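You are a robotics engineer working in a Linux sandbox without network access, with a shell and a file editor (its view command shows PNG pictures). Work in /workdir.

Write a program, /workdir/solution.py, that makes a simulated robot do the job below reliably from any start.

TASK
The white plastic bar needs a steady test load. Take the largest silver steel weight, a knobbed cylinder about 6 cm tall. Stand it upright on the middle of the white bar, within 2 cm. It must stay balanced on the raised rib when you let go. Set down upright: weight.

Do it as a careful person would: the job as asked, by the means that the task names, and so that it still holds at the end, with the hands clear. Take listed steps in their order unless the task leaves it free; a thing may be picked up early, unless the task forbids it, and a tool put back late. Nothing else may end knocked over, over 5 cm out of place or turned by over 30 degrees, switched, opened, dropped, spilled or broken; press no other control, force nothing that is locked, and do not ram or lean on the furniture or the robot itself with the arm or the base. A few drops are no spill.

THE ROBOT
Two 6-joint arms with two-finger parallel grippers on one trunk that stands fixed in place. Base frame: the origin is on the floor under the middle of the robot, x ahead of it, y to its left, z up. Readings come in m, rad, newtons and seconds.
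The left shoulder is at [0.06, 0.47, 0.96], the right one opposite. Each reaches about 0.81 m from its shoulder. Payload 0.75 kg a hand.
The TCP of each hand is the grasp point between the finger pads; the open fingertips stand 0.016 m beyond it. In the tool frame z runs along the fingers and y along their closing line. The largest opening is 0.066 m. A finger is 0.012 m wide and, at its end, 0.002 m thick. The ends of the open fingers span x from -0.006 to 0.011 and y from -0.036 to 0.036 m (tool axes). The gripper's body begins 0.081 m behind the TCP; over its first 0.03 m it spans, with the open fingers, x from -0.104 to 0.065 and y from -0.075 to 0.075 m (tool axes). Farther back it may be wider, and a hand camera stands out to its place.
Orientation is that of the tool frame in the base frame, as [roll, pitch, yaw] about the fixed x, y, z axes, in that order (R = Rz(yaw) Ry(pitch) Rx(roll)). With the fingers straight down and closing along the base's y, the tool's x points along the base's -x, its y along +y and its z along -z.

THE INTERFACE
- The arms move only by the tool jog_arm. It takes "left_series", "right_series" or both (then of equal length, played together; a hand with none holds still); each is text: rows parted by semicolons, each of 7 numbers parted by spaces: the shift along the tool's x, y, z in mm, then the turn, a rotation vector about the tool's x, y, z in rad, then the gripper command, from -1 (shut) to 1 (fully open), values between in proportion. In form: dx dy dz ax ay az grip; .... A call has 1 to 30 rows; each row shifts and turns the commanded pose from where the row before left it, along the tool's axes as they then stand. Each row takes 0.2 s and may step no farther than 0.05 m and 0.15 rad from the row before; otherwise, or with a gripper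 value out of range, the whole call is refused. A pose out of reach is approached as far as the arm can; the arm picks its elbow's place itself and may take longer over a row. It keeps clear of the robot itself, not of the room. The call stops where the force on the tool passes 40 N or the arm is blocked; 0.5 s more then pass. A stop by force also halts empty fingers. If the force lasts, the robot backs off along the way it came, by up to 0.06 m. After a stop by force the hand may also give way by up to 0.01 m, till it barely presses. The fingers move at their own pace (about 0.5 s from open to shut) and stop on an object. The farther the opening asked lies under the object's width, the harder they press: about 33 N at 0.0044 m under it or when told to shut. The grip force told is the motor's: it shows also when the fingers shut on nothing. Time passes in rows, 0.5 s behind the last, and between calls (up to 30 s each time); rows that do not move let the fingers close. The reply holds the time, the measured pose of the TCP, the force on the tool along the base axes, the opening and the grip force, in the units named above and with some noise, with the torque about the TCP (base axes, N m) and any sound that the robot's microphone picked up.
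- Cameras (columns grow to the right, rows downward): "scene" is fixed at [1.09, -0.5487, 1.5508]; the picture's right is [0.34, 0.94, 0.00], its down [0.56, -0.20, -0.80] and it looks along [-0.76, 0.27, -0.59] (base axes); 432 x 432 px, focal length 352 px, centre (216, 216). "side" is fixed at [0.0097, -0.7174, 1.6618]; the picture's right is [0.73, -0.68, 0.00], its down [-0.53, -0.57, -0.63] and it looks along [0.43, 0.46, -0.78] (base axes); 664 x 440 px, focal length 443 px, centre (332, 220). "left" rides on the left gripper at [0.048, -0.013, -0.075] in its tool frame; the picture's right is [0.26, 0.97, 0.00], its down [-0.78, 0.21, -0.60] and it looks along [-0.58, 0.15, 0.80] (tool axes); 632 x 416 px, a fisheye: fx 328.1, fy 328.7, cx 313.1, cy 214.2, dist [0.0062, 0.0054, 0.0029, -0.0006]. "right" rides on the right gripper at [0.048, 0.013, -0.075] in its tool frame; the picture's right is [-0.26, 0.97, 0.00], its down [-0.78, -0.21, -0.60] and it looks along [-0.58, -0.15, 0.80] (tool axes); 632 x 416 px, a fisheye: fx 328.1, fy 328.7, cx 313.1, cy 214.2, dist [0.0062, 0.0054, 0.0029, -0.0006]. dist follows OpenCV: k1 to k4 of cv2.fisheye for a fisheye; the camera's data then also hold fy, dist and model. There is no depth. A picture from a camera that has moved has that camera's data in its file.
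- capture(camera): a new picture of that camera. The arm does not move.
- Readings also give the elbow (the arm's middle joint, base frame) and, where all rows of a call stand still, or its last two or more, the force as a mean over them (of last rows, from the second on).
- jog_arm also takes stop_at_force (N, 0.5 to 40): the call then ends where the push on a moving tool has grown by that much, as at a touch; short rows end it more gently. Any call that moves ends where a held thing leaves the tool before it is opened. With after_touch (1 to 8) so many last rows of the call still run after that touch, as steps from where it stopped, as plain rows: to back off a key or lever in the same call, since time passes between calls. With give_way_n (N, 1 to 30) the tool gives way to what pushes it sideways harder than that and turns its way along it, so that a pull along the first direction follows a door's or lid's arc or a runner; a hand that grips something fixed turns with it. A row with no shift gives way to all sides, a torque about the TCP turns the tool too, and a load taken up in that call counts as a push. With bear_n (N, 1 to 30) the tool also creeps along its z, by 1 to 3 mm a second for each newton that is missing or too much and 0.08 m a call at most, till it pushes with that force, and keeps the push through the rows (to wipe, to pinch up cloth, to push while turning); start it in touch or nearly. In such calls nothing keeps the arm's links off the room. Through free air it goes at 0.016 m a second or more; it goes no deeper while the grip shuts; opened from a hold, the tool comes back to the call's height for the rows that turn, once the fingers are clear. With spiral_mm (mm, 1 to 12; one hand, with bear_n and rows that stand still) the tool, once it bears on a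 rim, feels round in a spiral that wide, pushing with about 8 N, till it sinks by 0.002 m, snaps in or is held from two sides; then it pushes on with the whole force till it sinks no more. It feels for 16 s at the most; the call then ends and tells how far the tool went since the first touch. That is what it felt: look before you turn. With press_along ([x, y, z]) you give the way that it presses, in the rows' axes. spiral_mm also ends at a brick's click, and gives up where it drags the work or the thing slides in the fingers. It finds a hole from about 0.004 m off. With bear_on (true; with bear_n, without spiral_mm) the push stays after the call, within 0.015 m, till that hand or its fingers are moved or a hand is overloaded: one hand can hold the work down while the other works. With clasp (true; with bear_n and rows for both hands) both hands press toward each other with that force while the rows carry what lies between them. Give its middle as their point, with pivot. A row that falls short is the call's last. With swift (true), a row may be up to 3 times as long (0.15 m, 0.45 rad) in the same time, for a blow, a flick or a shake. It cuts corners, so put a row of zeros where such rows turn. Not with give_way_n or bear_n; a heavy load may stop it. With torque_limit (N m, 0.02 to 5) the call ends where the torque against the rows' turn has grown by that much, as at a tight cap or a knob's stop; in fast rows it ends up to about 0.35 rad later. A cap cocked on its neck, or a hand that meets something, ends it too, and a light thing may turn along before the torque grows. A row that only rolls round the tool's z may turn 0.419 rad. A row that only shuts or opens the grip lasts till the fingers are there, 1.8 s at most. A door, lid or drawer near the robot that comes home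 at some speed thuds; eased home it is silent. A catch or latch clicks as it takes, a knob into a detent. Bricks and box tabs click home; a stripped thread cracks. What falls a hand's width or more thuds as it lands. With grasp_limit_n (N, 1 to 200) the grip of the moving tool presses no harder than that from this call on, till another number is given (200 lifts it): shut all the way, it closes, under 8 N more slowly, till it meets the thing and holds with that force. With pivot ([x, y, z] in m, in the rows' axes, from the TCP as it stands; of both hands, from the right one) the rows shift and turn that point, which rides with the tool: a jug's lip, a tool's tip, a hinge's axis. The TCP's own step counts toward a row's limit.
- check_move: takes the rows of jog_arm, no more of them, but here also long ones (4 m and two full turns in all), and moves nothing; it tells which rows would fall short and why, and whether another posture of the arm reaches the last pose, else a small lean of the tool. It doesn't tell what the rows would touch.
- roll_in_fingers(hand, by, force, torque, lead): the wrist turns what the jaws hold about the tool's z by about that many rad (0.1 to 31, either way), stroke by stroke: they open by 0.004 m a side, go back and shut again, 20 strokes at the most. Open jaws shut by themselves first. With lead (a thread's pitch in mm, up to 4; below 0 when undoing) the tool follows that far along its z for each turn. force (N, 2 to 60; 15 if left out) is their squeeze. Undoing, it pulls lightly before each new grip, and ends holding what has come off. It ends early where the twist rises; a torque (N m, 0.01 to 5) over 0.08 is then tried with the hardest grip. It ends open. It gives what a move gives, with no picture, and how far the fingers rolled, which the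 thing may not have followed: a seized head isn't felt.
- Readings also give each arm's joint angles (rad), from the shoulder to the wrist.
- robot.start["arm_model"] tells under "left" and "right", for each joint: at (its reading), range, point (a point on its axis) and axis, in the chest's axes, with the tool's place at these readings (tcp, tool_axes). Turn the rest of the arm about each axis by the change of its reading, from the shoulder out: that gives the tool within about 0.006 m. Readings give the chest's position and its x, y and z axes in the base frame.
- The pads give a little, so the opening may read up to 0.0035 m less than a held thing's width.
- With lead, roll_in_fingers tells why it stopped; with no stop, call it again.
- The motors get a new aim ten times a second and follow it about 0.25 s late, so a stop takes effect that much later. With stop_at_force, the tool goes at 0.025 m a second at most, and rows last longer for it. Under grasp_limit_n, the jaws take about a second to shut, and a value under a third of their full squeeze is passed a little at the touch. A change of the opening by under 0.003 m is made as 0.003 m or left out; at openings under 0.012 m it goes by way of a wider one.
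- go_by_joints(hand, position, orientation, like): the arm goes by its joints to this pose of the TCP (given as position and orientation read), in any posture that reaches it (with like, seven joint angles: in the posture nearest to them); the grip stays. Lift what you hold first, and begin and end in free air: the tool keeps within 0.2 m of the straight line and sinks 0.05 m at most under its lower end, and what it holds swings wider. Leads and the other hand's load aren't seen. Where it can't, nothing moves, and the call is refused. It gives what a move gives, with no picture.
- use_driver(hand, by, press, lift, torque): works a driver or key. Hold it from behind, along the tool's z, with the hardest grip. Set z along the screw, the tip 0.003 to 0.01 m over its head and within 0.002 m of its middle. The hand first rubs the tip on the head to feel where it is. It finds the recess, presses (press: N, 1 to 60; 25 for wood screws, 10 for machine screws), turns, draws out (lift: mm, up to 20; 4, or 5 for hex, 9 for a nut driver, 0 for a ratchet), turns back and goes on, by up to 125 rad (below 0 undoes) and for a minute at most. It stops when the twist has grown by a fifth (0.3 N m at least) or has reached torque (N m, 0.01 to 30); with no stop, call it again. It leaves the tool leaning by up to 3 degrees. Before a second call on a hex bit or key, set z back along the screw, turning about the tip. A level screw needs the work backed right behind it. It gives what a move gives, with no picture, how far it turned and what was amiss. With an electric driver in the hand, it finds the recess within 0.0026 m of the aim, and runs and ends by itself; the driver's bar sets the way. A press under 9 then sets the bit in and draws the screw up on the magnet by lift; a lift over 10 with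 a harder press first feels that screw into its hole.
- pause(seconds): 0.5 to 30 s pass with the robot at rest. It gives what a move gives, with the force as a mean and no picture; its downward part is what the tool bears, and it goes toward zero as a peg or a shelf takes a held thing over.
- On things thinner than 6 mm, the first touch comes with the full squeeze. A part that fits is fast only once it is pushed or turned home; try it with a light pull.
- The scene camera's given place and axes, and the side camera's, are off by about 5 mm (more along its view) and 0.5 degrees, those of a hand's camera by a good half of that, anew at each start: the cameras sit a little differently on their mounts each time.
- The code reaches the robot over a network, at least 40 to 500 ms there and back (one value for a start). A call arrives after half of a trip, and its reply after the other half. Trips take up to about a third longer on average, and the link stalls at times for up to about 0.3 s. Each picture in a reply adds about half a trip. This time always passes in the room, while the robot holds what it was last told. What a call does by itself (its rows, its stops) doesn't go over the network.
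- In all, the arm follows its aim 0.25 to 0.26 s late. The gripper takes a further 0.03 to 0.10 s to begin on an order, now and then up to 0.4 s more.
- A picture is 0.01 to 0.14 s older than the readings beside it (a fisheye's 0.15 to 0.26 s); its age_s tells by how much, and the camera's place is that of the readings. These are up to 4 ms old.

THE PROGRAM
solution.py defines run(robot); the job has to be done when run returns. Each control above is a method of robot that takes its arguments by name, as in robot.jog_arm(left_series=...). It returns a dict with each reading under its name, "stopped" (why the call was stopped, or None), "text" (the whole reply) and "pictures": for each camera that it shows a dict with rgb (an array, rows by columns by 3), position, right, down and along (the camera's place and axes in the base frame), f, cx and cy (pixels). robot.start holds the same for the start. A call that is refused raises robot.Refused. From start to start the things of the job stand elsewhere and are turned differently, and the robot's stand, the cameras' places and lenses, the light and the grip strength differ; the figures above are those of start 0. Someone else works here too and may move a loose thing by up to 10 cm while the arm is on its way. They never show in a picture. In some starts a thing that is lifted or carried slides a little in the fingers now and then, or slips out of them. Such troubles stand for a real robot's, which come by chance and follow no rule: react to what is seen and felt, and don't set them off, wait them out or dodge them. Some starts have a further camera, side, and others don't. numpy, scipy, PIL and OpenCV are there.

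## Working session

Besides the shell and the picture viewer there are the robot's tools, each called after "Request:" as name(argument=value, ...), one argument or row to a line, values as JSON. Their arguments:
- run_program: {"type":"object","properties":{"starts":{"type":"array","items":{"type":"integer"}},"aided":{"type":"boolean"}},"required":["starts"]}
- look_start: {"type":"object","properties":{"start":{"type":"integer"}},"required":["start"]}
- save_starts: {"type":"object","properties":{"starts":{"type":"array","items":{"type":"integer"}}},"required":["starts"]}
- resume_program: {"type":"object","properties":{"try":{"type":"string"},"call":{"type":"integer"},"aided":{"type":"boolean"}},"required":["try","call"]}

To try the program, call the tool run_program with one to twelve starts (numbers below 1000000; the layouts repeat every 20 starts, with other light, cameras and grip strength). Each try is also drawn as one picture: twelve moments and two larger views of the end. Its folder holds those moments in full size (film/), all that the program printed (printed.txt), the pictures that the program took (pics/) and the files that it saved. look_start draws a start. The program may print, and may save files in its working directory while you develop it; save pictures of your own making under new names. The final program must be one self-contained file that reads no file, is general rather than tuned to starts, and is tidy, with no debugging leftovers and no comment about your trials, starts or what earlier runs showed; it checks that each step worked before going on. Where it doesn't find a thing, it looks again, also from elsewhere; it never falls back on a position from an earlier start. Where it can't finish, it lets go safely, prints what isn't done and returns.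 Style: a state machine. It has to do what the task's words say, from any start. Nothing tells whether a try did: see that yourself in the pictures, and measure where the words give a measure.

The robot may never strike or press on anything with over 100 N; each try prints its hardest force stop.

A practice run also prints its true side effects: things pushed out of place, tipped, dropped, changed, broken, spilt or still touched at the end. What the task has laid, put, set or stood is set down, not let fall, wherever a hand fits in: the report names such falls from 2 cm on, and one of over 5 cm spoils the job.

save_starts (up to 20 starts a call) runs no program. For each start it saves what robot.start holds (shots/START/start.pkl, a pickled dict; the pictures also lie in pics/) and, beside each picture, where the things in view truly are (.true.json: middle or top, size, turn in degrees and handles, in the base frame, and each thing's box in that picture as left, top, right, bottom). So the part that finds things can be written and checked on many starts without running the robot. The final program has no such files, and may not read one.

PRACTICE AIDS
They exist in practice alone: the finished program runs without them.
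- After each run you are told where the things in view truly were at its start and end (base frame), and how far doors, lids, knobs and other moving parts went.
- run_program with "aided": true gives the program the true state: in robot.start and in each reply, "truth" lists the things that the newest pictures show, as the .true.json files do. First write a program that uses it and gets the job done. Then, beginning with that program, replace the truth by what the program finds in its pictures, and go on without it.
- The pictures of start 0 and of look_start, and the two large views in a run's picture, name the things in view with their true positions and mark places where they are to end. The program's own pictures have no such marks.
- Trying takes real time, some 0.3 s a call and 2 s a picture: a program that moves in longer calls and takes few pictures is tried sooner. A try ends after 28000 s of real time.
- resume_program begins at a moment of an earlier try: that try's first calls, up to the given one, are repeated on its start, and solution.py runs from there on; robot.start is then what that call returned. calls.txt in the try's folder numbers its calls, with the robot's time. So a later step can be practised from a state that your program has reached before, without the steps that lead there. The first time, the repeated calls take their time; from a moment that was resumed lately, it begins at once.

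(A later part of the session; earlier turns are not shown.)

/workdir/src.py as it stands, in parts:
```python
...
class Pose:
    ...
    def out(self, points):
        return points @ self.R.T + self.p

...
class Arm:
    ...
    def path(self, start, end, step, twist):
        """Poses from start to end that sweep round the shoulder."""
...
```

Request:
run_program(
  starts=[0,1,2,3,4,5,6,7],
  aided=true,
)

```text
start 0: the program ran to its end; ended at 406 s after 236 calls; force stops 0; side effects: none; picture: runs/026_start0/film.png
truly, at the start (base frame, m): 500 g test weight middle [0.53, -0.12, 0.831], turned -90.0 degrees; white bar middle [0.55, 0.08, 0.818], turned -90.0 degrees; plus jog button middle [0.642, 0.273, 0.856], slid to -0.0 (shut 0.0, open 0.004); 200 g test weight middle [0.64, -0.615, 0.831], turned -90.0 degrees; minus jog button middle [0.642, 0.313, 0.856], slid to -0.0 (shut 0.0, open 0.004); 100 g test weight middle [0.64, -0.575, 0.826], turned -90.0 degrees; weight block middle [0.64, -0.569, 0.808], turned -90.0 degrees; stop knob middle [0.693, 0.249, 0.879], slid to 0.0 (shut 0.0, open 0.008); sweep button middle [0.642, 0.357, 0.856], slid to -0.0 (shut 0.0, open 0.004); 50 g test weight middle [0.64, -0.541, 0.822], turned -90.0 degrees; 20 g test weight middle [0.64, -0.513, 0.819], turned -90.0 degrees; home button middle [0.642, 0.397, 0.856], slid to -0.0 (shut 0.0, open 0.004)
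truly, at the end (base frame, m): 500 g test weight middle [0.552, 0.082, 0.868], turned 4.0 degrees; white bar middle [0.551, 0.079, 0.818], turned -88.0 degrees; drive switch middle [0.689, 0.433, 0.861], turned to 60.0 degrees (shut 0.0, open 60.0); unit dial middle [0.663, -0.403, 0.857], turned to -40.0 degrees (shut -40.0, open 40.0); log button middle [0.637, -0.335, 0.852], slid to -0.0 (shut 0.0, open 0.004); speed dial middle [0.689, 0.373, 0.861], turned to 40.0 degrees (shut -40.0, open 40.0); 20 g test weight middle [0.64, -0.513, 0.819], turned -90.0 degrees; 50 g test weight middle [0.64, -0.541, 0.822], turned -90.0 degrees; thin bar middle [0.65, 0.585, 0.818], turned -87.0 degrees; plus jog button middle [0.642, 0.273, 0.856], slid to -0.0 (shut 0.0, open 0.004); 100 g test weight middle [0.64, -0.575, 0.826], turned -90.0 degrees; clear button middle [0.675, -0.357, 0.852], slid to -0.0 (shut 0.0, open 0.004); 200 g test weight middle [0.64, -0.615, 0.831], turned -90.0 degrees; weight block middle [0.64, -0.569, 0.808], turned -90.0 degrees; tare button middle [0.675, -0.313, 0.852], slid to -0.0 (shut 0.0, open 0.004); meter switch middle [0.663, -0.267, 0.857], turned to 60.0 degrees (shut 0.0, open 60.0)
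truly, parts that move: plus jog button slides from 0 (shut) to 4 (open) mm: -0 at the start, -0 to -0 on the way, -0 at the end; minus jog button slides from 0 (shut) to 4 (open) mm: -0 at the start, -0 to -0 on the way, -0 at the end; stop knob slides from 0 (shut) to 8 (open) mm: 0 at the start, 0 to 0 on the way, 0 at the end; sweep button slides from 0 (shut) to 4 (open) mm: -0 at the start, -0 to -0 on the way, -0 at the end; home button slides from 0 (shut) to 4 (open) mm: -0 at the start, -0 to -0 on the way, -0 at the end; drive switch turns from 0 (shut) to 60 (open) degrees: 60 at the start, 60 to 60 on the way, 60 at the end; speed dial turns from -40 (shut) to 40 (open) degrees: 40 at the start, 40 to 40 on the way, 40 at the end; log button slides from 0 (shut) to 4 (open) mm: -0 at the start, -0 to -0 on the way, -0 at the end
drop at 0.04
Hindered while trying to carry the weight: dropped on purpose
The weight stands on the middle of the rib.
survey plan(r50/-12 relay) approach recover survey plan(r50/-12 relay) approach grasp carry set_aside plan(l50/12) approach grasp carry recover survey plan(l lean50) approach grasp turn_up set_aside plan(l30/0 relay) approach grasp carry set_aside plan(l50/-12) approach grasp carry align lower release check

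start 1: the program ran to its end; ended at 864 s after 319 calls; force stops 0; side effects: weight was dropped, not set down; picture: runs/026_start1/film.png
truly, at the start (base frame, m): 500 g test weight middle [0.43, -0.12, 0.831], turned -90.0 degrees; white bar middle [0.45, 0.08, 0.818], turned -90.0 degrees; plus jog button middle [0.542, 0.273, 0.856], slid to -0.0 (shut 0.0, open 0.004); stop knob middle [0.593, 0.249, 0.879], slid to 0.0 (shut 0.0, open 0.008); minus jog button middle [0.542, 0.313, 0.856], slid to -0.0 (shut 0.0, open 0.004); meter switch middle [0.563, -0.267, 0.857], turned to 60.0 degrees (shut 0.0, open 60.0); sweep button middle [0.542, 0.357, 0.856], slid to -0.0 (shut 0.0, open 0.004); log button middle [0.537, -0.335, 0.852], slid to -0.0 (shut 0.0, open 0.004); tare button middle [0.575, -0.313, 0.852], slid to -0.0 (shut 0.0, open 0.004); angle dial middle [0.631, 0.307, 0.861], turned to 120.0 degrees (shut -120.0, open 120.0); home button middle [0.542, 0.397, 0.856], slid to -0.0 (shut 0.0, open 0.004); turntable middle [0.704, 0.0, 0.909], turned to 90.0 degrees (shut 0.0, open 90.0); clear button middle [0.575, -0.357, 0.852], slid to -0.0 (shut 0.0, open 0.004); speed dial middle [0.589, 0.373, 0.861], turned to 40.0 degrees (shut -40.0, open 40.0); rubber tip middle [0.695, -0.175, 0.937], turned -90.0 degrees; force plate middle [0.722, 0.0, 0.937], slid to -0.0 (shut 0.0, open 0.0)
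truly, at the end (base frame, m): 500 g test weight middle [0.425, 0.042, 0.849], turned -40.0 degrees; white bar middle [0.449, 0.078, 0.818], turned -89.0 degrees; go button middle [0.542, 0.437, 0.856], slid to -0.0 (shut 0.0, open 0.004); home button middle [0.542, 0.397, 0.856], slid to -0.0 (shut 0.0, open 0.004); unit dial middle [0.563, -0.403, 0.857], turned to -40.0 degrees (shut -40.0, open 40.0); sweep button middle [0.542, 0.357, 0.856], slid to -0.0 (shut 0.0, open 0.004); log button middle [0.537, -0.335, 0.852], slid to -0.0 (shut 0.0, open 0.004); 20 g test weight middle [0.54, -0.513, 0.819], turned -90.0 degrees; drive switch middle [0.589, 0.433, 0.861], turned to 60.0 degrees (shut 0.0, open 60.0); 50 g test weight middle [0.54, -0.541, 0.822], turned -90.0 degrees; 100 g test weight middle [0.54, -0.575, 0.826], turned -90.0 degrees; minus jog button middle [0.542, 0.313, 0.856], slid to -0.0 (shut 0.0, open 0.004); clear button middle [0.575, -0.357, 0.852], slid to -0.0 (shut 0.0, open 0.004); speed dial middle [0.589, 0.373, 0.861], turned to 40.0 degrees (shut -40.0, open 40.0); weight block middle [0.54, -0.569, 0.808], turned -90.0 degrees; 200 g test weight middle [0.54, -0.615, 0.831], turned -90.0 degrees
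truly, parts that move: plus jog button slides from 0 (shut) to 4 (open) mm: -0 at the start, -0 to -0 on the way, -0 at the end; stop knob slides from 0 (shut) to 8 (open) mm: 0 at the start, 0 to 0 on the way, 0 at the end; minus jog button slides from 0 (shut) to 4 (open) mm: -0 at the start, -0 to -0 on the way, -0 at the end; meter switch turns from 0 (shut) to 60 (open) degrees: 60 at the start, 60 to 60 on the way, 60 at the end; sweep button slides from 0 (shut) to 4 (open) mm: -0 at the start, -0 to -0 on the way, -0 at the end; log button slides from 0 (shut) to 4 (open) mm: -0 at the start, -0 to -0 on the way, -0 at the end; tare button slides from 0 (shut) to 4 (open) mm: -0 at the start, -0 to -0 on the way, -0 at the end; angle dial turns from -120 (shut) to 120 (open) degrees: 120 at the start, 120 to 120 on the way, 120 at the end
drop at 0.04
Hindered while trying to carry the weight: dropped on purpose
Tried too often to choose an arm.
Not done: the weight is not on the rib.
survey plan(r35/0 relay) approach grasp carry set_aside plan(l35/0) approach recover survey plan(l35/0) approach grasp carry recover survey plan(r lean-50) approach recover survey plan(r lean50) approach recover survey plan(r lean50) approach recover survey plan(r lean50) approach recover survey plan(r lean50) approach recover survey plan(r lean50) approach recover survey plan(r lean50) approach recover survey plan(r lean50) approach recover survey plan(r lean50) approach recover survey plan(r lean50) approach recover survey plan(r lean50) approach recover survey plan(r lean50) approach recover survey plan(r lean50) approach recover survey

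start 2: the program ran to its end; ended at 587 s after 310 calls; force stops 0; side effects: white bar was pushed out of place; picture: runs/026_start2/film.png
truly, at the start (base frame, m): 500 g test weight middle [0.43, -0.12, 0.831], turned -90.0 degrees; white bar middle [0.45, 0.08, 0.818], turned -90.0 degrees; plus jog button middle [0.542, 0.273, 0.856], slid to -0.0 (shut 0.0, open 0.004); stop knob middle [0.593, 0.249, 0.879], slid to 0.0 (shut 0.0, open 0.008); minus jog button middle [0.542, 0.313, 0.856], slid to -0.0 (shut 0.0, open 0.004); sweep button middle [0.542, 0.357, 0.856], slid to -0.0 (shut 0.0, open 0.004); angle dial middle [0.631, 0.307, 0.861], turned to 120.0 degrees (shut -120.0, open 120.0); turntable middle [0.704, 0.0, 0.909], turned to 90.0 degrees (shut 0.0, open 90.0); home button middle [0.542, 0.397, 0.856], slid to -0.0 (shut 0.0, open 0.004); speed dial middle [0.589, 0.373, 0.861], turned to 40.0 degrees (shut -40.0, open 40.0); force plate middle [0.722, 0.0, 0.937], slid to -0.0 (shut 0.0, open 0.0); meter switch middle [0.563, -0.267, 0.857], turned to 60.0 degrees (shut 0.0, open 60.0); log button middle [0.537, -0.335, 0.852], slid to -0.0 (shut 0.0, open 0.004); tare button middle [0.575, -0.313, 0.852], slid to -0.0 (shut 0.0, open 0.004); drive switch middle [0.589, 0.433, 0.861], turned to 60.0 degrees (shut 0.0, open 60.0)
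truly, at the end (base frame, m): 500 g test weight middle [0.52, 0.088, 0.868], turned -108.0 degrees; white bar middle [0.52, 0.086, 0.818], turned -88.0 degrees; unit dial middle [0.563, -0.403, 0.857], turned to -40.0 degrees (shut -40.0, open 40.0); log button middle [0.537, -0.335, 0.852], slid to -0.0 (shut 0.0, open 0.004); 20 g test weight middle [0.54, -0.513, 0.819], turned -90.0 degrees; 50 g test weight middle [0.54, -0.541, 0.822], turned -90.0 degrees; 100 g test weight middle [0.54, -0.575, 0.826], turned -90.0 degrees; clear button middle [0.575, -0.357, 0.852], slid to -0.0 (shut 0.0, open 0.004); 200 g test weight middle [0.54, -0.615, 0.831], turned -90.0 degrees; weight block middle [0.54, -0.569, 0.808], turned -90.0 degrees; tare button middle [0.575, -0.313, 0.852], slid to -0.0 (shut 0.0, open 0.004); meter switch middle [0.563, -0.267, 0.857], turned to 60.0 degrees (shut 0.0, open 60.0); stop knob middle [0.593, 0.249, 0.879], slid to 0.0 (shut 0.0, open 0.008); test log card middle [0.645, -0.6, 0.8], turned -86.0 degrees
truly, parts that move: plus jog button slides from 0 (shut) to 4 (open) mm: -0 at the start, -0 to -0 on the way, -0 at the end; stop knob slides from 0 (shut) to 8 (open) mm: 0 at the start, 0 to 0 on the way, 0 at the end; minus jog button slides from 0 (shut) to 4 (open) mm: -0 at the start, -0 to -0 on the way, -0 at the end; sweep button slides from 0 (shut) to 4 (open) mm: -0 at the start, -0 to -0 on the way, -0 at the end; angle dial turns from -120 (shut) to 120 (open) degrees: 120 at the start, 120 to 120 on the way, 120 at the end; turntable turns from 0 (shut) to 90 (open) degrees: 90 at the start, 90 to 90 on the way, 90 at the end; home button slides from 0 (shut) to 4 (open) mm: -0 at the start, -0 to -0 on the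 way, -0 at the end; speed dial turns from -40 (shut) to 40 (open) degrees: 40 at the start, 40 to 40 on the way, 40 at the end
Hindered while trying to carry the weight: stopped in row 9 (left hand): the held thing left the tool; the commanded pose is now the measured one
drop at 0.03
Hindered while trying to carry the weight: dropped on purpose
The weight stands on the middle of the rib.
survey plan(r30/0 relay) approach grasp carry set_aside plan(l50/-12) approach grasp carry recover survey plan(l40/0) approach recover survey plan(r30/0 relay) approach grasp carry set_aside plan(l40/0) approach grasp carry recover put_back set_aside plan(l35/0) approach grasp carry recover survey plan(l35/0) approach grasp carry recover survey plan(l lean50) approach grasp turn_up set_aside plan(l45/-12) approach grasp carry align lower release check

start 3: the program ran to its end; ended at 787 s after 260 calls; force stops 0; side effects: weight tipped; picture: runs/026_start3/film.png
truly, at the start (base frame, m): 500 g test weight middle [0.43, -0.12, 0.831], turned -90.0 degrees; white bar middle [0.45, 0.08, 0.818], turned -90.0 degrees; meter switch middle [0.563, -0.267, 0.857], turned to 60.0 degrees (shut 0.0, open 60.0); log button middle [0.537, -0.335, 0.852], slid to -0.0 (shut 0.0, open 0.004); tare button middle [0.575, -0.313, 0.852], slid to -0.0 (shut 0.0, open 0.004); clear button middle [0.575, -0.357, 0.852], slid to -0.0 (shut 0.0, open 0.004); unit dial middle [0.563, -0.403, 0.857], turned to -40.0 degrees (shut -40.0, open 40.0); rubber tip middle [0.695, -0.175, 0.937], turned -90.0 degrees; touch probe middle [0.695, -0.175, 0.872], turned -90.0 degrees; probe stand middle [0.695, -0.175, 0.827], turned -90.0 degrees; turntable middle [0.704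, 0.0, 0.909], turned to 90.0 degrees (shut 0.0, open 90.0); plus jog button middle [0.542, 0.273, 0.856], slid to -0.0 (shut 0.0, open 0.004); force plate middle [0.722, 0.0, 0.937], slid to -0.0 (shut 0.0, open 0.0); 20 g test weight middle [0.54, -0.513, 0.819], turned -90.0 degrees; stop knob middle [0.593, 0.249, 0.879], slid to 0.0 (shut 0.0, open 0.008); minus jog button middle [0.542, 0.313, 0.856], slid to -0.0 (shut 0.0, open 0.004)
truly, at the end (base frame, m): 500 g test weight middle [0.35, 0.068, 0.831], turned -112.0 degrees; white bar middle [0.454, 0.08, 0.818], turned -89.0 degrees; go button middle [0.542, 0.437, 0.856], slid to -0.0 (shut 0.0, open 0.004); home button middle [0.542, 0.397, 0.856], slid to -0.0 (shut 0.0, open 0.004); sweep button middle [0.542, 0.357, 0.856], slid to -0.0 (shut 0.0, open 0.004); drive switch middle [0.589, 0.433, 0.861], turned to 60.0 degrees (shut 0.0, open 60.0); unit dial middle [0.563, -0.403, 0.857], turned to -40.0 degrees (shut -40.0, open 40.0); minus jog button middle [0.542, 0.313, 0.856], slid to -0.0 (shut 0.0, open 0.004); speed dial middle [0.589, 0.373, 0.861], turned to 40.0 degrees (shut -40.0, open 40.0); 20 g test weight middle [0.54, -0.513, 0.819], turned -90.0 degrees; log button middle [0.537, -0.335, 0.852], slid to -0.0 (shut 0.0, open 0.004); 50 g test weight middle [0.54, -0.541, 0.822], turned -90.0 degrees; 100 g test weight middle [0.54, -0.575, 0.826], turned -90.0 degrees; thin bar middle [0.55, 0.585, 0.818], turned -87.0 degrees; clear button middle [0.575, -0.357, 0.852], slid to -0.0 (shut 0.0, open 0.004); plus jog button middle [0.542, 0.273, 0.856], slid to -0.0 (shut 0.0, open 0.004)
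truly, parts that move: meter switch turns from 0 (shut) to 60 (open) degrees: 60 at the start, 60 to 60 on the way, 60 at the end; log button slides from 0 (shut) to 4 (open) mm: -0 at the start, -0 to -0 on the way, -0 at the end; tare button slides from 0 (shut) to 4 (open) mm: -0 at the start, -0 to -0 on the way, -0 at the end; clear button slides from 0 (shut) to 4 (open) mm: -0 at the start, -0 to -0 on the way, -0 at the end; unit dial turns from -40 (shut) to 40 (open) degrees: -40 at the start, -40 to -40 on the way, -40 at the end; turntable turns from 0 (shut) to 90 (open) degrees: 90 at the start, 90 to 90 on the way, 90 at the end; plus jog button slides from 0 (shut) to 4 (open) mm: -0 at the start, -0 to -0 on the way, -0 at the end; force plate slides from 0 (shut) to 0 (open) mm: -0 at the start, -0 to -0 on the way, -0 at the end
drop at 0.01
Hindered while trying to carry the weight: dropped on purpose
Tried too often to choose an arm.
Not done: the weight is not on the rib.
survey plan(r35/0 relay) approach grasp carry set_aside plan(l50/12) approach grasp carry recover survey plan(l30/0) approach recover survey plan(l30/0) approach recover survey plan(l30/0) approach recover survey plan(l30/0) approach recover survey plan(l30/0) approach recover survey plan(l30/0) approach recover survey plan(l30/0) approach recover survey plan(l30/0) approach recover survey plan(l30/0) approach recover survey plan(l30/0) approach recover survey plan(l30/0) approach recover survey plan(l30/0) approach recover survey plan(l30/0) approach recover survey plan(l30/0) approach recover survey

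start 4: the program ran to its end; ended at 547 s after 268 calls; force stops 0; side effects: none; picture: runs/026_start4/film.png
truly, at the start (base frame, m): 500 g test weight middle [0.43, -0.12, 0.831], turned -90.0 degrees; white bar middle [0.45, 0.08, 0.818], turned -90.0 degrees; meter switch middle [0.563, -0.267, 0.857], turned to 60.0 degrees (shut 0.0, open 60.0); log button middle [0.537, -0.335, 0.852], slid to -0.0 (shut 0.0, open 0.004); tare button middle [0.575, -0.313, 0.852], slid to -0.0 (shut 0.0, open 0.004); plus jog button middle [0.542, 0.273, 0.856], slid to -0.0 (shut 0.0, open 0.004); clear button middle [0.575, -0.357, 0.852], slid to -0.0 (shut 0.0, open 0.004); stop knob middle [0.593, 0.249, 0.879], slid to 0.0 (shut 0.0, open 0.008); minus jog button middle [0.542, 0.313, 0.856], slid to -0.0 (shut 0.0, open 0.004); rubber tip middle [0.695, -0.175, 0.937], turned -90.0 degrees; sweep button middle [0.542, 0.357, 0.856], slid to -0.0 (shut 0.0, open 0.004); touch probe middle [0.695, -0.175, 0.872], turned -90.0 degrees; home button middle [0.542, 0.397, 0.856], slid to -0.0 (shut 0.0, open 0.004); angle dial middle [0.631, 0.307, 0.861], turned to 120.0 degrees (shut -120.0, open 120.0); probe stand middle [0.695, -0.175, 0.827], turned -90.0 degrees; speed dial middle [0.589, 0.373, 0.861], turned to 40.0 degrees (shut -40.0, open 40.0)
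truly, at the end (base frame, m): 500 g test weight middle [0.447, 0.078, 0.868], turned 22.0 degrees; white bar middle [0.447, 0.077, 0.818], turned -88.0 degrees; go button middle [0.542, 0.437, 0.856], slid to -0.0 (shut 0.0, open 0.004); home button middle [0.542, 0.397, 0.856], slid to -0.0 (shut 0.0, open 0.004); sweep button middle [0.542, 0.357, 0.856], slid to -0.0 (shut 0.0, open 0.004); unit dial middle [0.563, -0.403, 0.857], turned to -40.0 degrees (shut -40.0, open 40.0); log button middle [0.537, -0.335, 0.852], slid to -0.0 (shut 0.0, open 0.004); minus jog button middle [0.542, 0.313, 0.856], slid to -0.0 (shut 0.0, open 0.004); 20 g test weight middle [0.54, -0.513, 0.819], turned -90.0 degrees; speed dial middle [0.589, 0.373, 0.861], turned to 40.0 degrees (shut -40.0, open 40.0); 50 g test weight middle [0.54, -0.541, 0.822], turned -90.0 degrees; 100 g test weight middle [0.54, -0.575, 0.826], turned -90.0 degrees; clear button middle [0.575, -0.357, 0.852], slid to -0.0 (shut 0.0, open 0.004); thin bar middle [0.55, 0.585, 0.818], turned -87.0 degrees; plus jog button middle [0.542, 0.273, 0.856], slid to -0.0 (shut 0.0, open 0.004); 200 g test weight middle [0.54, -0.615, 0.831], turned -90.0 degrees
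truly, parts that move: meter switch turns from 0 (shut) to 60 (open) degrees: 60 at the start, 60 to 60 on the way, 60 at the end; log button slides from 0 (shut) to 4 (open) mm: -0 at the start, -0 to -0 on the way, -0 at the end; tare button slides from 0 (shut) to 4 (open) mm: -0 at the start, -0 to -0 on the way, -0 at the end; plus jog button slides from 0 (shut) to 4 (open) mm: -0 at the start, -0 to -0 on the way, -0 at the end; clear button slides from 0 (shut) to 4 (open) mm: -0 at the start, -0 to -0 on the way, -0 at the end; stop knob slides from 0 (shut) to 8 (open) mm: 0 at the start, 0 to 0 on the way, 0 at the end; minus jog button slides from 0 (shut) to 4 (open) mm: -0 at the start, -0 to -0 on the way, -0 at the end; sweep button slides from 0 (shut) to 4 (open) mm: -0 at the start, -0 to -0 on the way, -0 at the end
Hindered while trying to get the hand clear: stopped in row 4 (right hand): the held thing left the tool; the commanded pose is now the measured one
drop at 0.05
Hindered while trying to carry the weight: dropped on purpose
Hindered while trying to carry the weight: stopped in row 6 (left hand): the held thing left the tool; the commanded pose is now the measured one
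The weight stands on the middle of the rib.
survey plan(r30/0 relay) approach grasp carry recover recover survey plan(r30/0 relay) approach grasp carry set_aside plan(l50/20) approach grasp carry recover survey plan(r lean40) approach grasp turn_up set_aside plan(r30/0 relay) approach grasp carry set_aside plan(l50/-12) approach grasp carry recover survey plan(l45/12) approach grasp carry align lower release check

start 5: the program ran to its end; ended at 354 s after 139 calls; force stops 0; side effects: none; picture: runs/026_start5/film.png
truly, at the start (base frame, m): 500 g test weight middle [0.43, -0.17, 0.831], turned -90.0 degrees; white bar middle [0.45, 0.03, 0.818], turned -90.0 degrees; meter switch middle [0.563, -0.317, 0.857], turned to 60.0 degrees (shut 0.0, open 60.0); log button middle [0.537, -0.385, 0.852], slid to -0.0 (shut 0.0, open 0.004); tare button middle [0.575, -0.363, 0.852], slid to -0.0 (shut 0.0, open 0.004); clear button middle [0.575, -0.407, 0.852], slid to -0.0 (shut 0.0, open 0.004); unit dial middle [0.563, -0.453, 0.857], turned to -40.0 degrees (shut -40.0, open 40.0); rubber tip middle [0.695, -0.225, 0.937], turned -90.0 degrees; plus jog button middle [0.542, 0.223, 0.856], slid to -0.0 (shut 0.0, open 0.004); minus jog button middle [0.542, 0.263, 0.856], slid to -0.0 (shut 0.0, open 0.004); stop knob middle [0.593, 0.199, 0.879], slid to 0.0 (shut 0.0, open 0.008); touch probe middle [0.695, -0.225, 0.872], turned -90.0 degrees; sweep button middle [0.542, 0.307, 0.856], slid to -0.0 (shut 0.0, open 0.004); home button middle [0.542, 0.347, 0.856], slid to -0.0 (shut 0.0, open 0.004); probe stand middle [0.695, -0.225, 0.827], turned -90.0 degrees; 20 g test weight middle [0.54, -0.563, 0.819], turned -90.0 degrees
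truly, at the end (base frame, m): 500 g test weight middle [0.42, 0.021, 0.849], turned -56.0 degrees; white bar middle [0.449, 0.03, 0.818], turned -90.0 degrees; go button middle [0.542, 0.387, 0.856], slid to -0.0 (shut 0.0, open 0.004); home button middle [0.542, 0.347, 0.856], slid to -0.0 (shut 0.0, open 0.004); drive switch middle [0.589, 0.383, 0.861], turned to 60.0 degrees (shut 0.0, open 60.0); sweep button middle [0.542, 0.307, 0.856], slid to -0.0 (shut 0.0, open 0.004); thin bar middle [0.55, 0.535, 0.818], turned -87.0 degrees; 100 g test weight middle [0.54, -0.625, 0.826], turned -90.0 degrees; 200 g test weight middle [0.54, -0.665, 0.831], turned -90.0 degrees; 50 g test weight middle [0.54, -0.591, 0.822], turned -90.0 degrees; speed dial middle [0.589, 0.323, 0.861], turned to 40.0 degrees (shut -40.0, open 40.0); 20 g test weight middle [0.54, -0.563, 0.819], turned -90.0 degrees; weight block middle [0.54, -0.619, 0.808], turned -90.0 degrees; minus jog button middle [0.542, 0.263, 0.856], slid to -0.0 (shut 0.0, open 0.004); unit dial middle [0.563, -0.453, 0.857], turned to -40.0 degrees (shut -40.0, open 40.0); plus jog button middle [0.542, 0.223, 0.856], slid to -0.0 (shut 0.0, open 0.004)
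truly, parts that move: meter switch turns from 0 (shut) to 60 (open) degrees: 60 at the start, 60 to 60 on the way, 60 at the end; log button slides from 0 (shut) to 4 (open) mm: -0 at the start, -0 to -0 on the way, -0 at the end; tare button slides from 0 (shut) to 4 (open) mm: -0 at the start, -0 to -0 on the way, -0 at the end; clear button slides from 0 (shut) to 4 (open) mm: -0 at the start, -0 to -0 on the way, -0 at the end; unit dial turns from -40 (shut) to 40 (open) degrees: -40 at the start, -40 to -40 on the way, -40 at the end; plus jog button slides from 0 (shut) to 4 (open) mm: -0 at the start, -0 to -0 on the way, -0 at the end; minus jog button slides from 0 (shut) to 4 (open) mm: -0 at the start, -0 to -0 on the way, -0 at the end; stop knob slides from 0 (shut) to 8 (open) mm: 0 at the start, 0 to 0 on the way, 0 at the end
drop at 0.03
Hindered while trying to carry the weight: dropped on purpose
The weight or the bar is not to be found.
Not done: the weight is not on the rib.
survey plan(r30/0 relay) approach grasp carry recover put_back set_aside plan(r30/0 relay) approach grasp carry set_aside plan(l40/0) approach grasp carry recover survey

start 6: the program ran to its end; ended at 216 s after 129 calls; force stops 0; side effects: none; picture: runs/026_start6/film.png
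truly, at the start (base frame, m): 500 g test weight middle [0.43, -0.12, 0.831], turned -90.0 degrees; white bar middle [0.45, 0.08, 0.818], turned -90.0 degrees; plus jog button middle [0.542, 0.273, 0.856], slid to -0.0 (shut 0.0, open 0.004); stop knob middle [0.593, 0.249, 0.879], slid to 0.0 (shut 0.0, open 0.008); minus jog button middle [0.542, 0.313, 0.856], slid to -0.0 (shut 0.0, open 0.004); meter switch middle [0.563, -0.267, 0.857], turned to 60.0 degrees (shut 0.0, open 60.0); log button middle [0.537, -0.335, 0.852], slid to -0.0 (shut 0.0, open 0.004); tare button middle [0.575, -0.313, 0.852], slid to -0.0 (shut 0.0, open 0.004); clear button middle [0.575, -0.357, 0.852], slid to -0.0 (shut 0.0, open 0.004); angle dial middle [0.631, 0.307, 0.861], turned to 120.0 degrees (shut -120.0, open 120.0); rubber tip middle [0.695, -0.175, 0.937], turned -90.0 degrees; unit dial middle [0.563, -0.403, 0.857], turned to -40.0 degrees (shut -40.0, open 40.0); turntable middle [0.704, 0.0, 0.909], turned to 90.0 degrees (shut 0.0, open 90.0); go button middle [0.542, 0.437, 0.856], slid to -0.0 (shut 0.0, open 0.004); force plate middle [0.722, 0.0, 0.937], slid to -0.0 (shut 0.0, open 0.0); touch probe middle [0.695, -0.175, 0.872], turned -90.0 degrees
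truly, at the end (base frame, m): 500 g test weight middle [0.46, 0.091, 0.868], turned -83.0 degrees; white bar middle [0.462, 0.089, 0.818], turned -66.0 degrees; sweep button middle [0.542, 0.357, 0.856], slid to -0.0 (shut 0.0, open 0.004); unit dial middle [0.563, -0.403, 0.857], turned to -40.0 degrees (shut -40.0, open 40.0); minus jog button middle [0.542, 0.313, 0.856], slid to -0.0 (shut 0.0, open 0.004); speed dial middle [0.589, 0.373, 0.861], turned to 40.0 degrees (shut -40.0, open 40.0); log button middle [0.537, -0.335, 0.852], slid to -0.0 (shut 0.0, open 0.004); 20 g test weight middle [0.54, -0.513, 0.819], turned -90.0 degrees; 50 g test weight middle [0.54, -0.541, 0.822], turned -90.0 degrees; 100 g test weight middle [0.54, -0.575, 0.826], turned -90.0 degrees; clear button middle [0.575, -0.357, 0.852], slid to -0.0 (shut 0.0, open 0.004); plus jog button middle [0.542, 0.273, 0.856], slid to -0.0 (shut 0.0, open 0.004); 200 g test weight middle [0.54, -0.615, 0.831], turned -90.0 degrees; weight block middle [0.54, -0.569, 0.808], turned -90.0 degrees; tare button middle [0.575, -0.313, 0.852], slid to -0.0 (shut 0.0, open 0.004); meter switch middle [0.563, -0.267, 0.857], turned to 60.0 degrees (shut 0.0, open 60.0)
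truly, parts that move: plus jog button slides from 0 (shut) to 4 (open) mm: -0 at the start, -0 to -0 on the way, -0 at the end; stop knob slides from 0 (shut) to 8 (open) mm: 0 at the start, 0 to 0 on the way, 0 at the end; minus jog button slides from 0 (shut) to 4 (open) mm: -0 at the start, -0 to -0 on the way, -0 at the end; meter switch turns from 0 (shut) to 60 (open) degrees: 60 at the start, 60 to 60 on the way, 60 at the end; log button slides from 0 (shut) to 4 (open) mm: -0 at the start, -0 to -0 on the way, -0 at the end; tare button slides from 0 (shut) to 4 (open) mm: -0 at the start, -0 to -0 on the way, -0 at the end; clear button slides from 0 (shut) to 4 (open) mm: -0 at the start, -0 to -0 on the way, -0 at the end; angle dial turns from -120 (shut) to 120 (open) degrees: 120 at the start, 120 to 120 on the way, 120 at the end
drop at 0.06
Hindered while trying to carry the weight: dropped on purpose
The weight stands on the middle of the rib.
survey plan(r30/0 relay) approach grasp carry set_aside plan(l50/12) approach grasp carry recover survey plan(l50/12) approach grasp carry align lower release check

start 7: the program ran to its end; ended at 543 s after 250 calls; force stops 0; side effects: white bar was pushed out of place; picture: runs/026_start7/film.png
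truly, at the start (base frame, m): 500 g test weight middle [0.48, -0.07, 0.831], turned -90.0 degrees; white bar middle [0.5, 0.13, 0.818], turned -90.0 degrees; meter switch middle [0.613, -0.217, 0.857], turned to 60.0 degrees (shut 0.0, open 60.0); log button middle [0.587, -0.285, 0.852], slid to -0.0 (shut 0.0, open 0.004); tare button middle [0.625, -0.263, 0.852], slid to -0.0 (shut 0.0, open 0.004); plus jog button middle [0.592, 0.323, 0.856], slid to -0.0 (shut 0.0, open 0.004); clear button middle [0.625, -0.307, 0.852], slid to -0.0 (shut 0.0, open 0.004); minus jog button middle [0.592, 0.363, 0.856], slid to -0.0 (shut 0.0, open 0.004); stop knob middle [0.643, 0.299, 0.879], slid to 0.0 (shut 0.0, open 0.008); unit dial middle [0.613, -0.353, 0.857], turned to -40.0 degrees (shut -40.0, open 40.0); rubber tip middle [0.745, -0.125, 0.937], turned -90.0 degrees
truly, at the end (base frame, m): 500 g test weight middle [0.554, 0.147, 0.868], turned -166.0 degrees; white bar middle [0.556, 0.146, 0.818], turned -59.0 degrees; 50 g test weight middle [0.59, -0.491, 0.822], turned -90.0 degrees; 100 g test weight middle [0.59, -0.525, 0.826], turned -90.0 degrees; 20 g test weight middle [0.59, -0.463, 0.819], turned -90.0 degrees; plus jog button middle [0.592, 0.323, 0.856], slid to -0.0 (shut 0.0, open 0.004); 200 g test weight middle [0.59, -0.565, 0.831], turned -90.0 degrees; unit dial middle [0.613, -0.353, 0.857], turned to -40.0 degrees (shut -40.0, open 40.0); weight block middle [0.59, -0.519, 0.808], turned -90.0 degrees; log button middle [0.587, -0.285, 0.852], slid to -0.0 (shut 0.0, open 0.004); stop knob middle [0.643, 0.299, 0.879], slid to 0.0 (shut 0.0, open 0.008); clear button middle [0.625, -0.307, 0.852], slid to -0.0 (shut 0.0, open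 0.004); angle dial middle [0.681, 0.357, 0.861], turned to 120.0 degrees (shut -120.0, open 120.0); tare button middle [0.625, -0.263, 0.852], slid to -0.0 (shut 0.0, open 0.004); meter switch middle [0.613, -0.217, 0.857], turned to 60.0 degrees (shut 0.0, open 60.0)
truly, parts that move: meter switch turns from 0 (shut) to 60 (open) degrees: 60 at the start, 60 to 60 on the way, 60 at the end; log button slides from 0 (shut) to 4 (open) mm: -0 at the start, -0 to -0 on the way, -0 at the end; tare button slides from 0 (shut) to 4 (open) mm: -0 at the start, -0 to -0 on the way, -0 at the end; plus jog button slides from 0 (shut) to 4 (open) mm: -0 at the start, -0 to -0 on the way, -0 at the end; clear button slides from 0 (shut) to 4 (open) mm: -0 at the start, -0 to -0 on the way, -0 at the end; minus jog button slides from 0 (shut) to 4 (open) mm: -0 at the start, -0 to -0 on the way, -0 at the end; stop knob slides from 0 (shut) to 8 (open) mm: 0 at the start, 0 to 0 on the way, 0 at the end; unit dial turns from -40 (shut) to 40 (open) degrees: -40 at the start, -40 to -40 on the way, -40 at the end
drop at 0.04
Hindered while trying to carry the weight: dropped on purpose
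Hindered while trying to turn the fallen weight: stopped in row 7 (left hand): the held thing left the tool; the commanded pose is now the measured one
The weight stands on the middle of the rib.
survey plan(r50/-12 relay) approach grasp carry set_aside plan(l50/-12) approach grasp carry recover survey plan(l lean-30) approach recover survey plan(l lean40) approach recover survey plan(l lean40) approach grasp turn_up recover survey plan(l lean40) approach grasp turn_up set_aside plan(l45/-12) approach grasp carry align lower release check
```

```bash
cd /workdir && python3 - <<'E'
from PIL import Image
import glob
ims=[]
for s in (1,3,5,7):
    f=sorted(glob.glob(f'runs/026_start{s}/film/*'))[-1]
    im=Image.open(f).convert('RGB'); print(im.size)
    ims.append(im.resize((600,int(600*im.size[1]/im.size[0]))))
W=Image.new('RGB',(1200,1200))
for i,im in enumerate(ims): W.paste(im.crop((0,max(0,im.size[1]-600),600,im.size[1])),((i%2)*600,(i//2)*600))
W.save('v/ends026.png')
E
for s in 1 2 3 5 7; do echo == $s; grep -A8 'DROP' runs/026_start$s/out.txt | grep TRUE | cut -c1-200; done
```

```text
(640, 400)
(640, 400)
(640, 400)
(640, 400)
== 1
  pic 34 left call 83 TRUE w [0.425 0.042 0.849] tilt 0 w-seat [-24.0, -36.0, -19.0] bar [0.449 0.078 0.818] -89.0
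  pic 35 scene call 85 TRUE w [0.425 0.042 0.849] tilt 0 w-seat [-24.0, -36.0, -19.0] bar [0.449 0.078 0.818] -89.0
== 2
  pic 80 left call 203 TRUE w [0.387 0.054 0.819] tilt 90 w-seat [-133.0, -32.0, -49.0] bar [0.52  0.086 0.818] -88.0
  pic 81 scene call 205 TRUE w [0.387 0.054 0.819] tilt 90 w-seat [-133.0, -32.0, -49.0] bar [0.52  0.086 0.818] -88.0
== 3
  pic 28 left call 66 TRUE w [0.35  0.068 0.831] tilt 180 w-seat [-104.0, -12.0, -37.0] bar [0.454 0.08  0.818] -89.0
  pic 29 scene call 68 TRUE w [0.35  0.068 0.831] tilt 180 w-seat [-104.0, -12.0, -37.0] bar [0.454 0.08  0.818] -89.0
== 5
  pic 42 left call 104 TRUE w [0.42  0.021 0.849] tilt 0 w-seat [-29.0, -9.0, -19.0] bar [0.449 0.03  0.818] -90.0
  pic 43 scene call 106 TRUE w [0.42  0.021 0.849] tilt 0 w-seat [-29.0, -9.0, -19.0] bar [0.449 0.03  0.818] -90.0
== 7
  pic 28 left call 67 TRUE w [0.477 0.091 0.819] tilt 90 w-seat [-59.0, -46.0, -49.0] bar [0.536 0.137 0.818] -67.0
  pic 29 scene call 69 TRUE w [0.477 0.091 0.819] tilt 90 w-seat [-59.0, -46.0, -49.0] bar [0.536 0.137 0.818] -67.0
```

View /workdir/v/ends026.png

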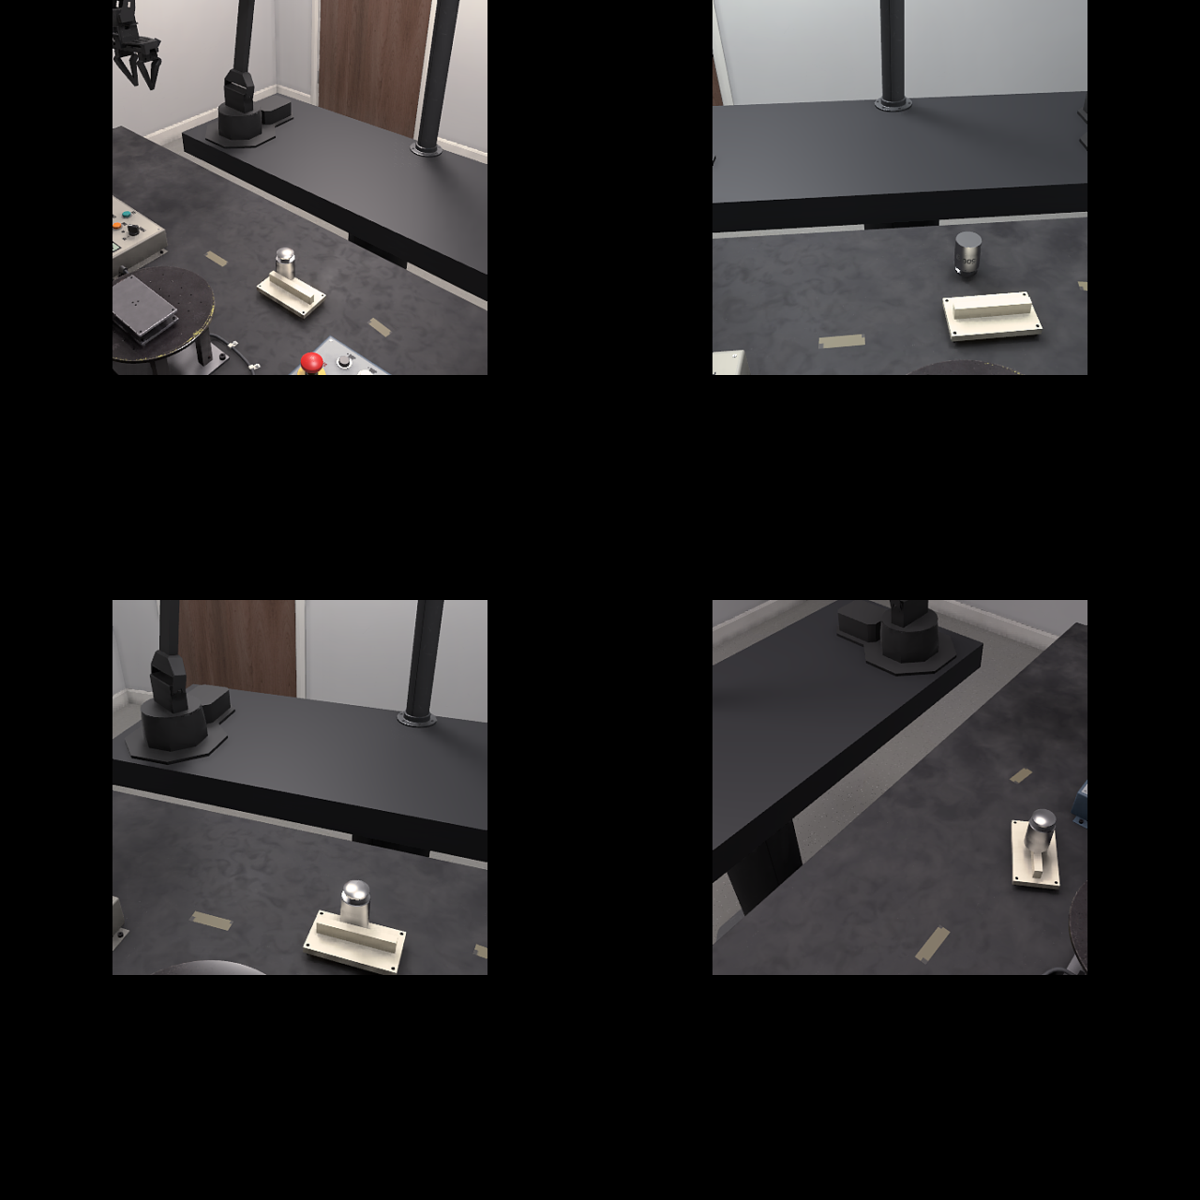

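```bash
cd /workdir && cat > q2.py <<'E'
import pickle,glob,re,numpy as np,os
n=0;L=0;S=set()
for d in sorted(glob.glob('runs/0*_start*')):
    if not os.path.exists(d+'/out.txt'): continue
    t=open(d+'/out.txt').read().split('\n')
    bar=None;n+=1
    for i,l in enumerate(t):
        m=re.search(r'seek Bar \[\(([\d.]+), \[([^\]]*)\]',l)
        if m and bar is None and float(m.group(1))>0.6: bar=np.array(eval(m.group(2)))
        if 'left the tool' in l and bar is not None:
            for k in t[i+1:i+3]:
                m=re.search(r'at \[([^\]]*)\]',k)
                if m:
                    p=np.array(eval(m.group(1))); print(d[5:],'rel bar',((p-bar)*1000).round(), 'OVER' if abs(p[0]-bar[0])<.055 and abs(p[1]-bar[1])<.08 else ''); L+=1; S.add(d); break
print(n,'tries',L,'losses in',len(S))
E
python3 q2.py
```

```text
010_start9 rel bar [ -28. -132.  146.] 
012_start105 rel bar [ -30. -195.   75.] 
012_start107 rel bar [ -20. -199.  102.] 
015_start7 rel bar [ -55. -173.   88.] 
015_start7 rel bar [  -6. -166.   59.] 
018_start105 rel bar [-18.  -7. 103.] OVER
023_start319 rel bar [-83. -83.  88.] 
023_start319 rel bar [-84. -87.  90.] 
024_start354 rel bar [ -40. -126.   83.] 
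025_start402 rel bar [ -65. -110.  106.] 
025_start402 rel bar [ -68. -107.  102.] 
025_start402 rel bar [ -73. -106.  101.] 
025_start407 rel bar [-54. -51. 113.] OVER
025_start407 rel bar [-65. -59. 110.] 
025_start415 rel bar [ -16. -107.  116.] 
025_start415 rel bar [  35. -124.   63.] 
025_start415 rel bar [ -49. -538.  101.] 
026_start2 rel bar [-70. -97. 101.] 
026_start4 rel bar [  -6. -199.   75.] 
026_start4 rel bar [ -55. -110.   93.] 
026_start7 rel bar [-18.   2. 115.] OVER
102 tries 21 losses in 13
```

```bash
cd /workdir && cp vis.py vis_v4.py && for s in 1 3 5; do echo == $s; python3 lg.py 026_start$s | awk '/DROP/{f=1} f' | grep -v '^[0-9]* [lr] \[' | cut -c1-170 | head -32; done; cat ov.py | head -30
```

```text
== 1
88 DROP at 0.04
89 grip 0.044 -> 0.0445 0.0 | p34c83 T[-24,-36,-19]0°
90 grip 0.044 -> 0.0445 0.1 | p35c85scene T[-24,-36,-19]0°
91 STATE carry -> None
94 grip 0.066 -> 0.066 0.0
98 STATE recover -> State.SURVEY
99  | p36c92scene T[-24,-36,-19]0°
100  | p37c93side T[-24,-36,-19]0°
101  | p38c94 T[-24,-36,-19]0°
102  | p39c95 T[-24,-36,-19]0°
103   seek Bar [(0.78,[0.455,0.077,0.802]),(0.45,[0.555,-0.312,0.802])
104   seek Bar [(0.65,[0.454,0.073,0.802]),(0.24,[0.467,0.072,0.799])
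105   seek Bar [(0.62,[0.465,0.082,0.809]),(0.35,[0.627,-0.36,0.783])
106   seek Bar [(0.42,[0.555,-0.409,0.794]),(0.41,[0.618,-0.622,0.815])
107   seek Weight [(0.44,[0.412,0.023,0.8]),(0.4,[0.506,0.141,0.8])
108   seek Weight [(0.31,[0.427,0.04,0.8]),(0.31,[0.454,0.027,0.8])
109   seek Weight [(0.51,[0.442,0.041,0.82]),(0.5,[0.667,-0.309,0.782])
110   seek Weight [(0.39,[0.866,-0.467,0.782]),(0.39,[0.516,-0.448,0.849])
111   seek FallenWeight [(0.54,[0.417,0.029,0.821]),(0.47,[0.376,-0.012,0.82])
112   seek FallenWeight [(0.39,[0.41,0.079,0.819]),(0.33,[0.442,0.036,0.818])
113   seek FallenWeight [(0.39,[0.44,0.105,0.837]),(0.38,[0.497,0.024,0.79])
114   seek FallenWeight [(0.53,[0.445,-0.047,0.822]),(0.5,[0.393,-0.066,0.83])
115 STATE survey -> State.PLAN
116  | p40c96scene T[-24,-36,-19]0°
117  | p41c97side T[-24,-36,-19]0°
118  | p42c98 T[-24,-36,-19]0°
119  | p43c99 T[-24,-36,-19]0°
121 STATE plan -> State.APPROACH right lean -50 roll 0.0 flip 1 yaw -30 spot [ 0.374 -0.177  0.802]
122 grip 0.066 -> 0.066 0.1
125 STATE approach -> State.RECOVER
131 STATE recover -> State.SURVEY
132  | p45c111scene T[-24,-36,-19]0°
== 3
61 DROP at 0.01
62 grip 0.044 -> 0.0437 0.1 | p28c66 T[-104,-12,-37]180°
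63 grip 0.044 -> 0.0437 0.2 | p29c68scene T[-104,-12,-37]180°
64 STATE carry -> None
66 grip 0.066 -> 0.0655 0.1
70 STATE recover -> State.SURVEY
71  | p30c74scene T[-104,-12,-37]180°
72  | p31c75side T[-104,-12,-37]180°
73  | p32c76 T[-104,-12,-37]180°
74  | p33c77 T[-104,-12,-37]180°
75   seek Bar [(0.8,[0.445,0.082,0.804]),(0.16,[0.454,0.087,0.8])
76   seek Bar [(0.75,[0.455,0.08,0.803]),(0.34,[0.651,-0.584,0.799])
77   seek Bar [(0.78,[0.465,0.102,0.804]),(0.41,[0.587,-0.277,0.805])
78   seek Bar [(0.54,[0.613,-0.563,0.792]),(0.25,[0.611,-0.57,0.786])
79   seek Weight [(0.48,[0.319,0.075,0.8]),(0.34,[0.463,0.044,0.8])
80   seek Weight [(0.45,[0.345,0.064,0.8]),(0.39,[0.632,-0.249,0.799])
81   seek Weight [(0.53,[0.64,-0.263,0.784]),(0.51,[0.361,0.088,0.811])
82   seek Weight [(0.4,[0.552,-0.392,0.819]),(0.38,[0.531,-0.387,0.798])
83   seek FallenWeight [(0.36,[0.284,0.089,0.819]),(0.35,[0.335,0.066,0.819])
84   seek FallenWeight [(0.4,[0.349,0.074,0.82]),(0.37,[0.311,0.031,0.819])
85   seek FallenWeight [(0.52,[0.54,-0.246,0.837]),(0.43,[0.537,-0.292,0.838])
86   seek FallenWeight [(0.25,[0.488,-0.034,0.798]),(0.17,[0.536,-0.121,0.802])
87 STATE survey -> State.PLAN
88 STATE plan -> State.APPROACH left pitch 30 swerve 0 stop None
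89 grip 0.066 -> 0.0655 0.0
92 STATE approach -> State.RECOVER
98 STATE recover -> State.SURVEY
99  | p35c87scene T[-104,-12,-37]180°
100  | p36c88side T[-104,-12,-37]180°
101  | p37c89 T[-104,-12,-37]180°
102  | p38c90 T[-104,-12,-37]180°
103   seek Bar [(0.8,[0.445,0.082,0.804]),(0.17,[0.453,0.079,0.801])
== 5
96 DROP at 0.03
97 grip 0.044 -> 0.0437 0.0 | p42c104 T[-29,-9,-19]0°
98 grip 0.044 -> 0.0437 0.0 | p43c106scene T[-29,-9,-19]0°
99 STATE carry -> None
101 grip 0.066 -> 0.0658 0.0
105 STATE recover -> State.SURVEY
106  | p44c112scene T[-29,-9,-19]0°
107  | p45c113side T[-29,-9,-19]0°
108  | p46c114 T[-29,-9,-19]0°
109  | p47c115 T[-29,-9,-19]0°
110   seek Bar [(0.79,[0.451,0.035,0.799]),(0.19,[0.447,0.048,0.802])
111   seek Bar [(0.68,[0.45,0.037,0.8]),(0.41,[0.637,-0.601,0.8])
112   seek Bar [(0.52,[0.456,0.039,0.796]),(0.34,[0.595,0.293,0.802])
113   seek Bar [(0.69,[0.433,0.008,0.775]),(0.58,[0.425,-0.008,0.794])
114   seek Weight [(0.38,[0.405,0.021,0.8]),(0.26,[0.475,0.003,0.799])
115   seek Weight [(0.41,[0.529,-0.288,0.8]),(0.4,[0.638,-0.275,0.802])
116   seek Weight [(0.39,[0.511,-0.485,0.791]),(0.39,[0.857,-0.098,0.783])
117   seek Weight [(0.3,[0.54,-0.487,0.79]),(0.3,[0.4,-0.109,0.822])
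118   seek FallenWeight [(0.38,[0.467,0.036,0.819]),(0.32,[0.414,0.016,0.82])
119   seek FallenWeight [(0.47,[0.418,0.067,0.818]),(0.41,[0.422,0.074,0.819])
120   seek FallenWeight [(0.46,[0.43,0.05,0.827]),(0.44,[0.431,0.072,0.807])
121   seek FallenWeight [(0.46,[0.41,-0.086,0.837]),(0.4,[0.43,0.004,0.803])
123  | p49c118side T[-29,-9,-19]0°
124  | p50c119 T[-29,-9,-19]0°
125  | p51c120 T[-29,-9,-19]0°
126   seek Bar [(0.79,[0.451,0.035,0.799]),(0.19,[0.446,0.048,0.8])
127   seek Bar [(0.41,[0.637,-0.601,0.801]),(0.36,[0.657,0.205,0.8])
128   seek Bar [(0.7,[0.46,0.036,0.788]),(0.46,[0.567,0.358,0.807])
129   seek Bar [(0.64,[0.434,0.01,0.774]),(0.61,[0.419,-0.018,0.806])
130   seek Weight [(0.39,[0.405,0.021,0.8]),(0.27,[0.475,0.003,0.8])
131   seek Weight [(0.43,[0.435,0.05,0.8]),(0.4,[0.529,-0.288,0.799])
132   seek Weight [(0.42,[0.852,0.715,0.819]),(0.34,[0.855,0.429,0.8])
import glob,re,numpy as np
# where the hand stood at first sight of the bar against where it let go: radial, tangential, height (mm)
for d in sorted(glob.glob('runs/019_*')+glob.glob('runs/02*_*')):
    L=open(d+'/out.txt').read().split('\n'); at=None; first=None
    for l in L:
        m=re.search(r'move (\w) t \S+ at (\[.*?\])',l)
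        if m: at=(m[1],np.array(eval(m[2])))
        if l.startswith('STATE grasp'): first=None
        if l.startswith('STATE carry -> State.ALIGN') and first is None: first=at
        if l.startswith('STATE lower -> State.RELEASE'):
            sh=np.array([0.06,0.47 if at[0]=='l' else -0.47]); r=at[1][:2]-sh; R=np.linalg.norm(r); r/=R; e=first[1]-at[1]
            print(d[14:],at[0],'r%.2f'%R,'%3.0f %3.0f %3.0f'%(1000*e[:2]@r,1000*(r[0]*e[1]-r[1]*e[0]),1000*e[2]),end=' ;  ')
```

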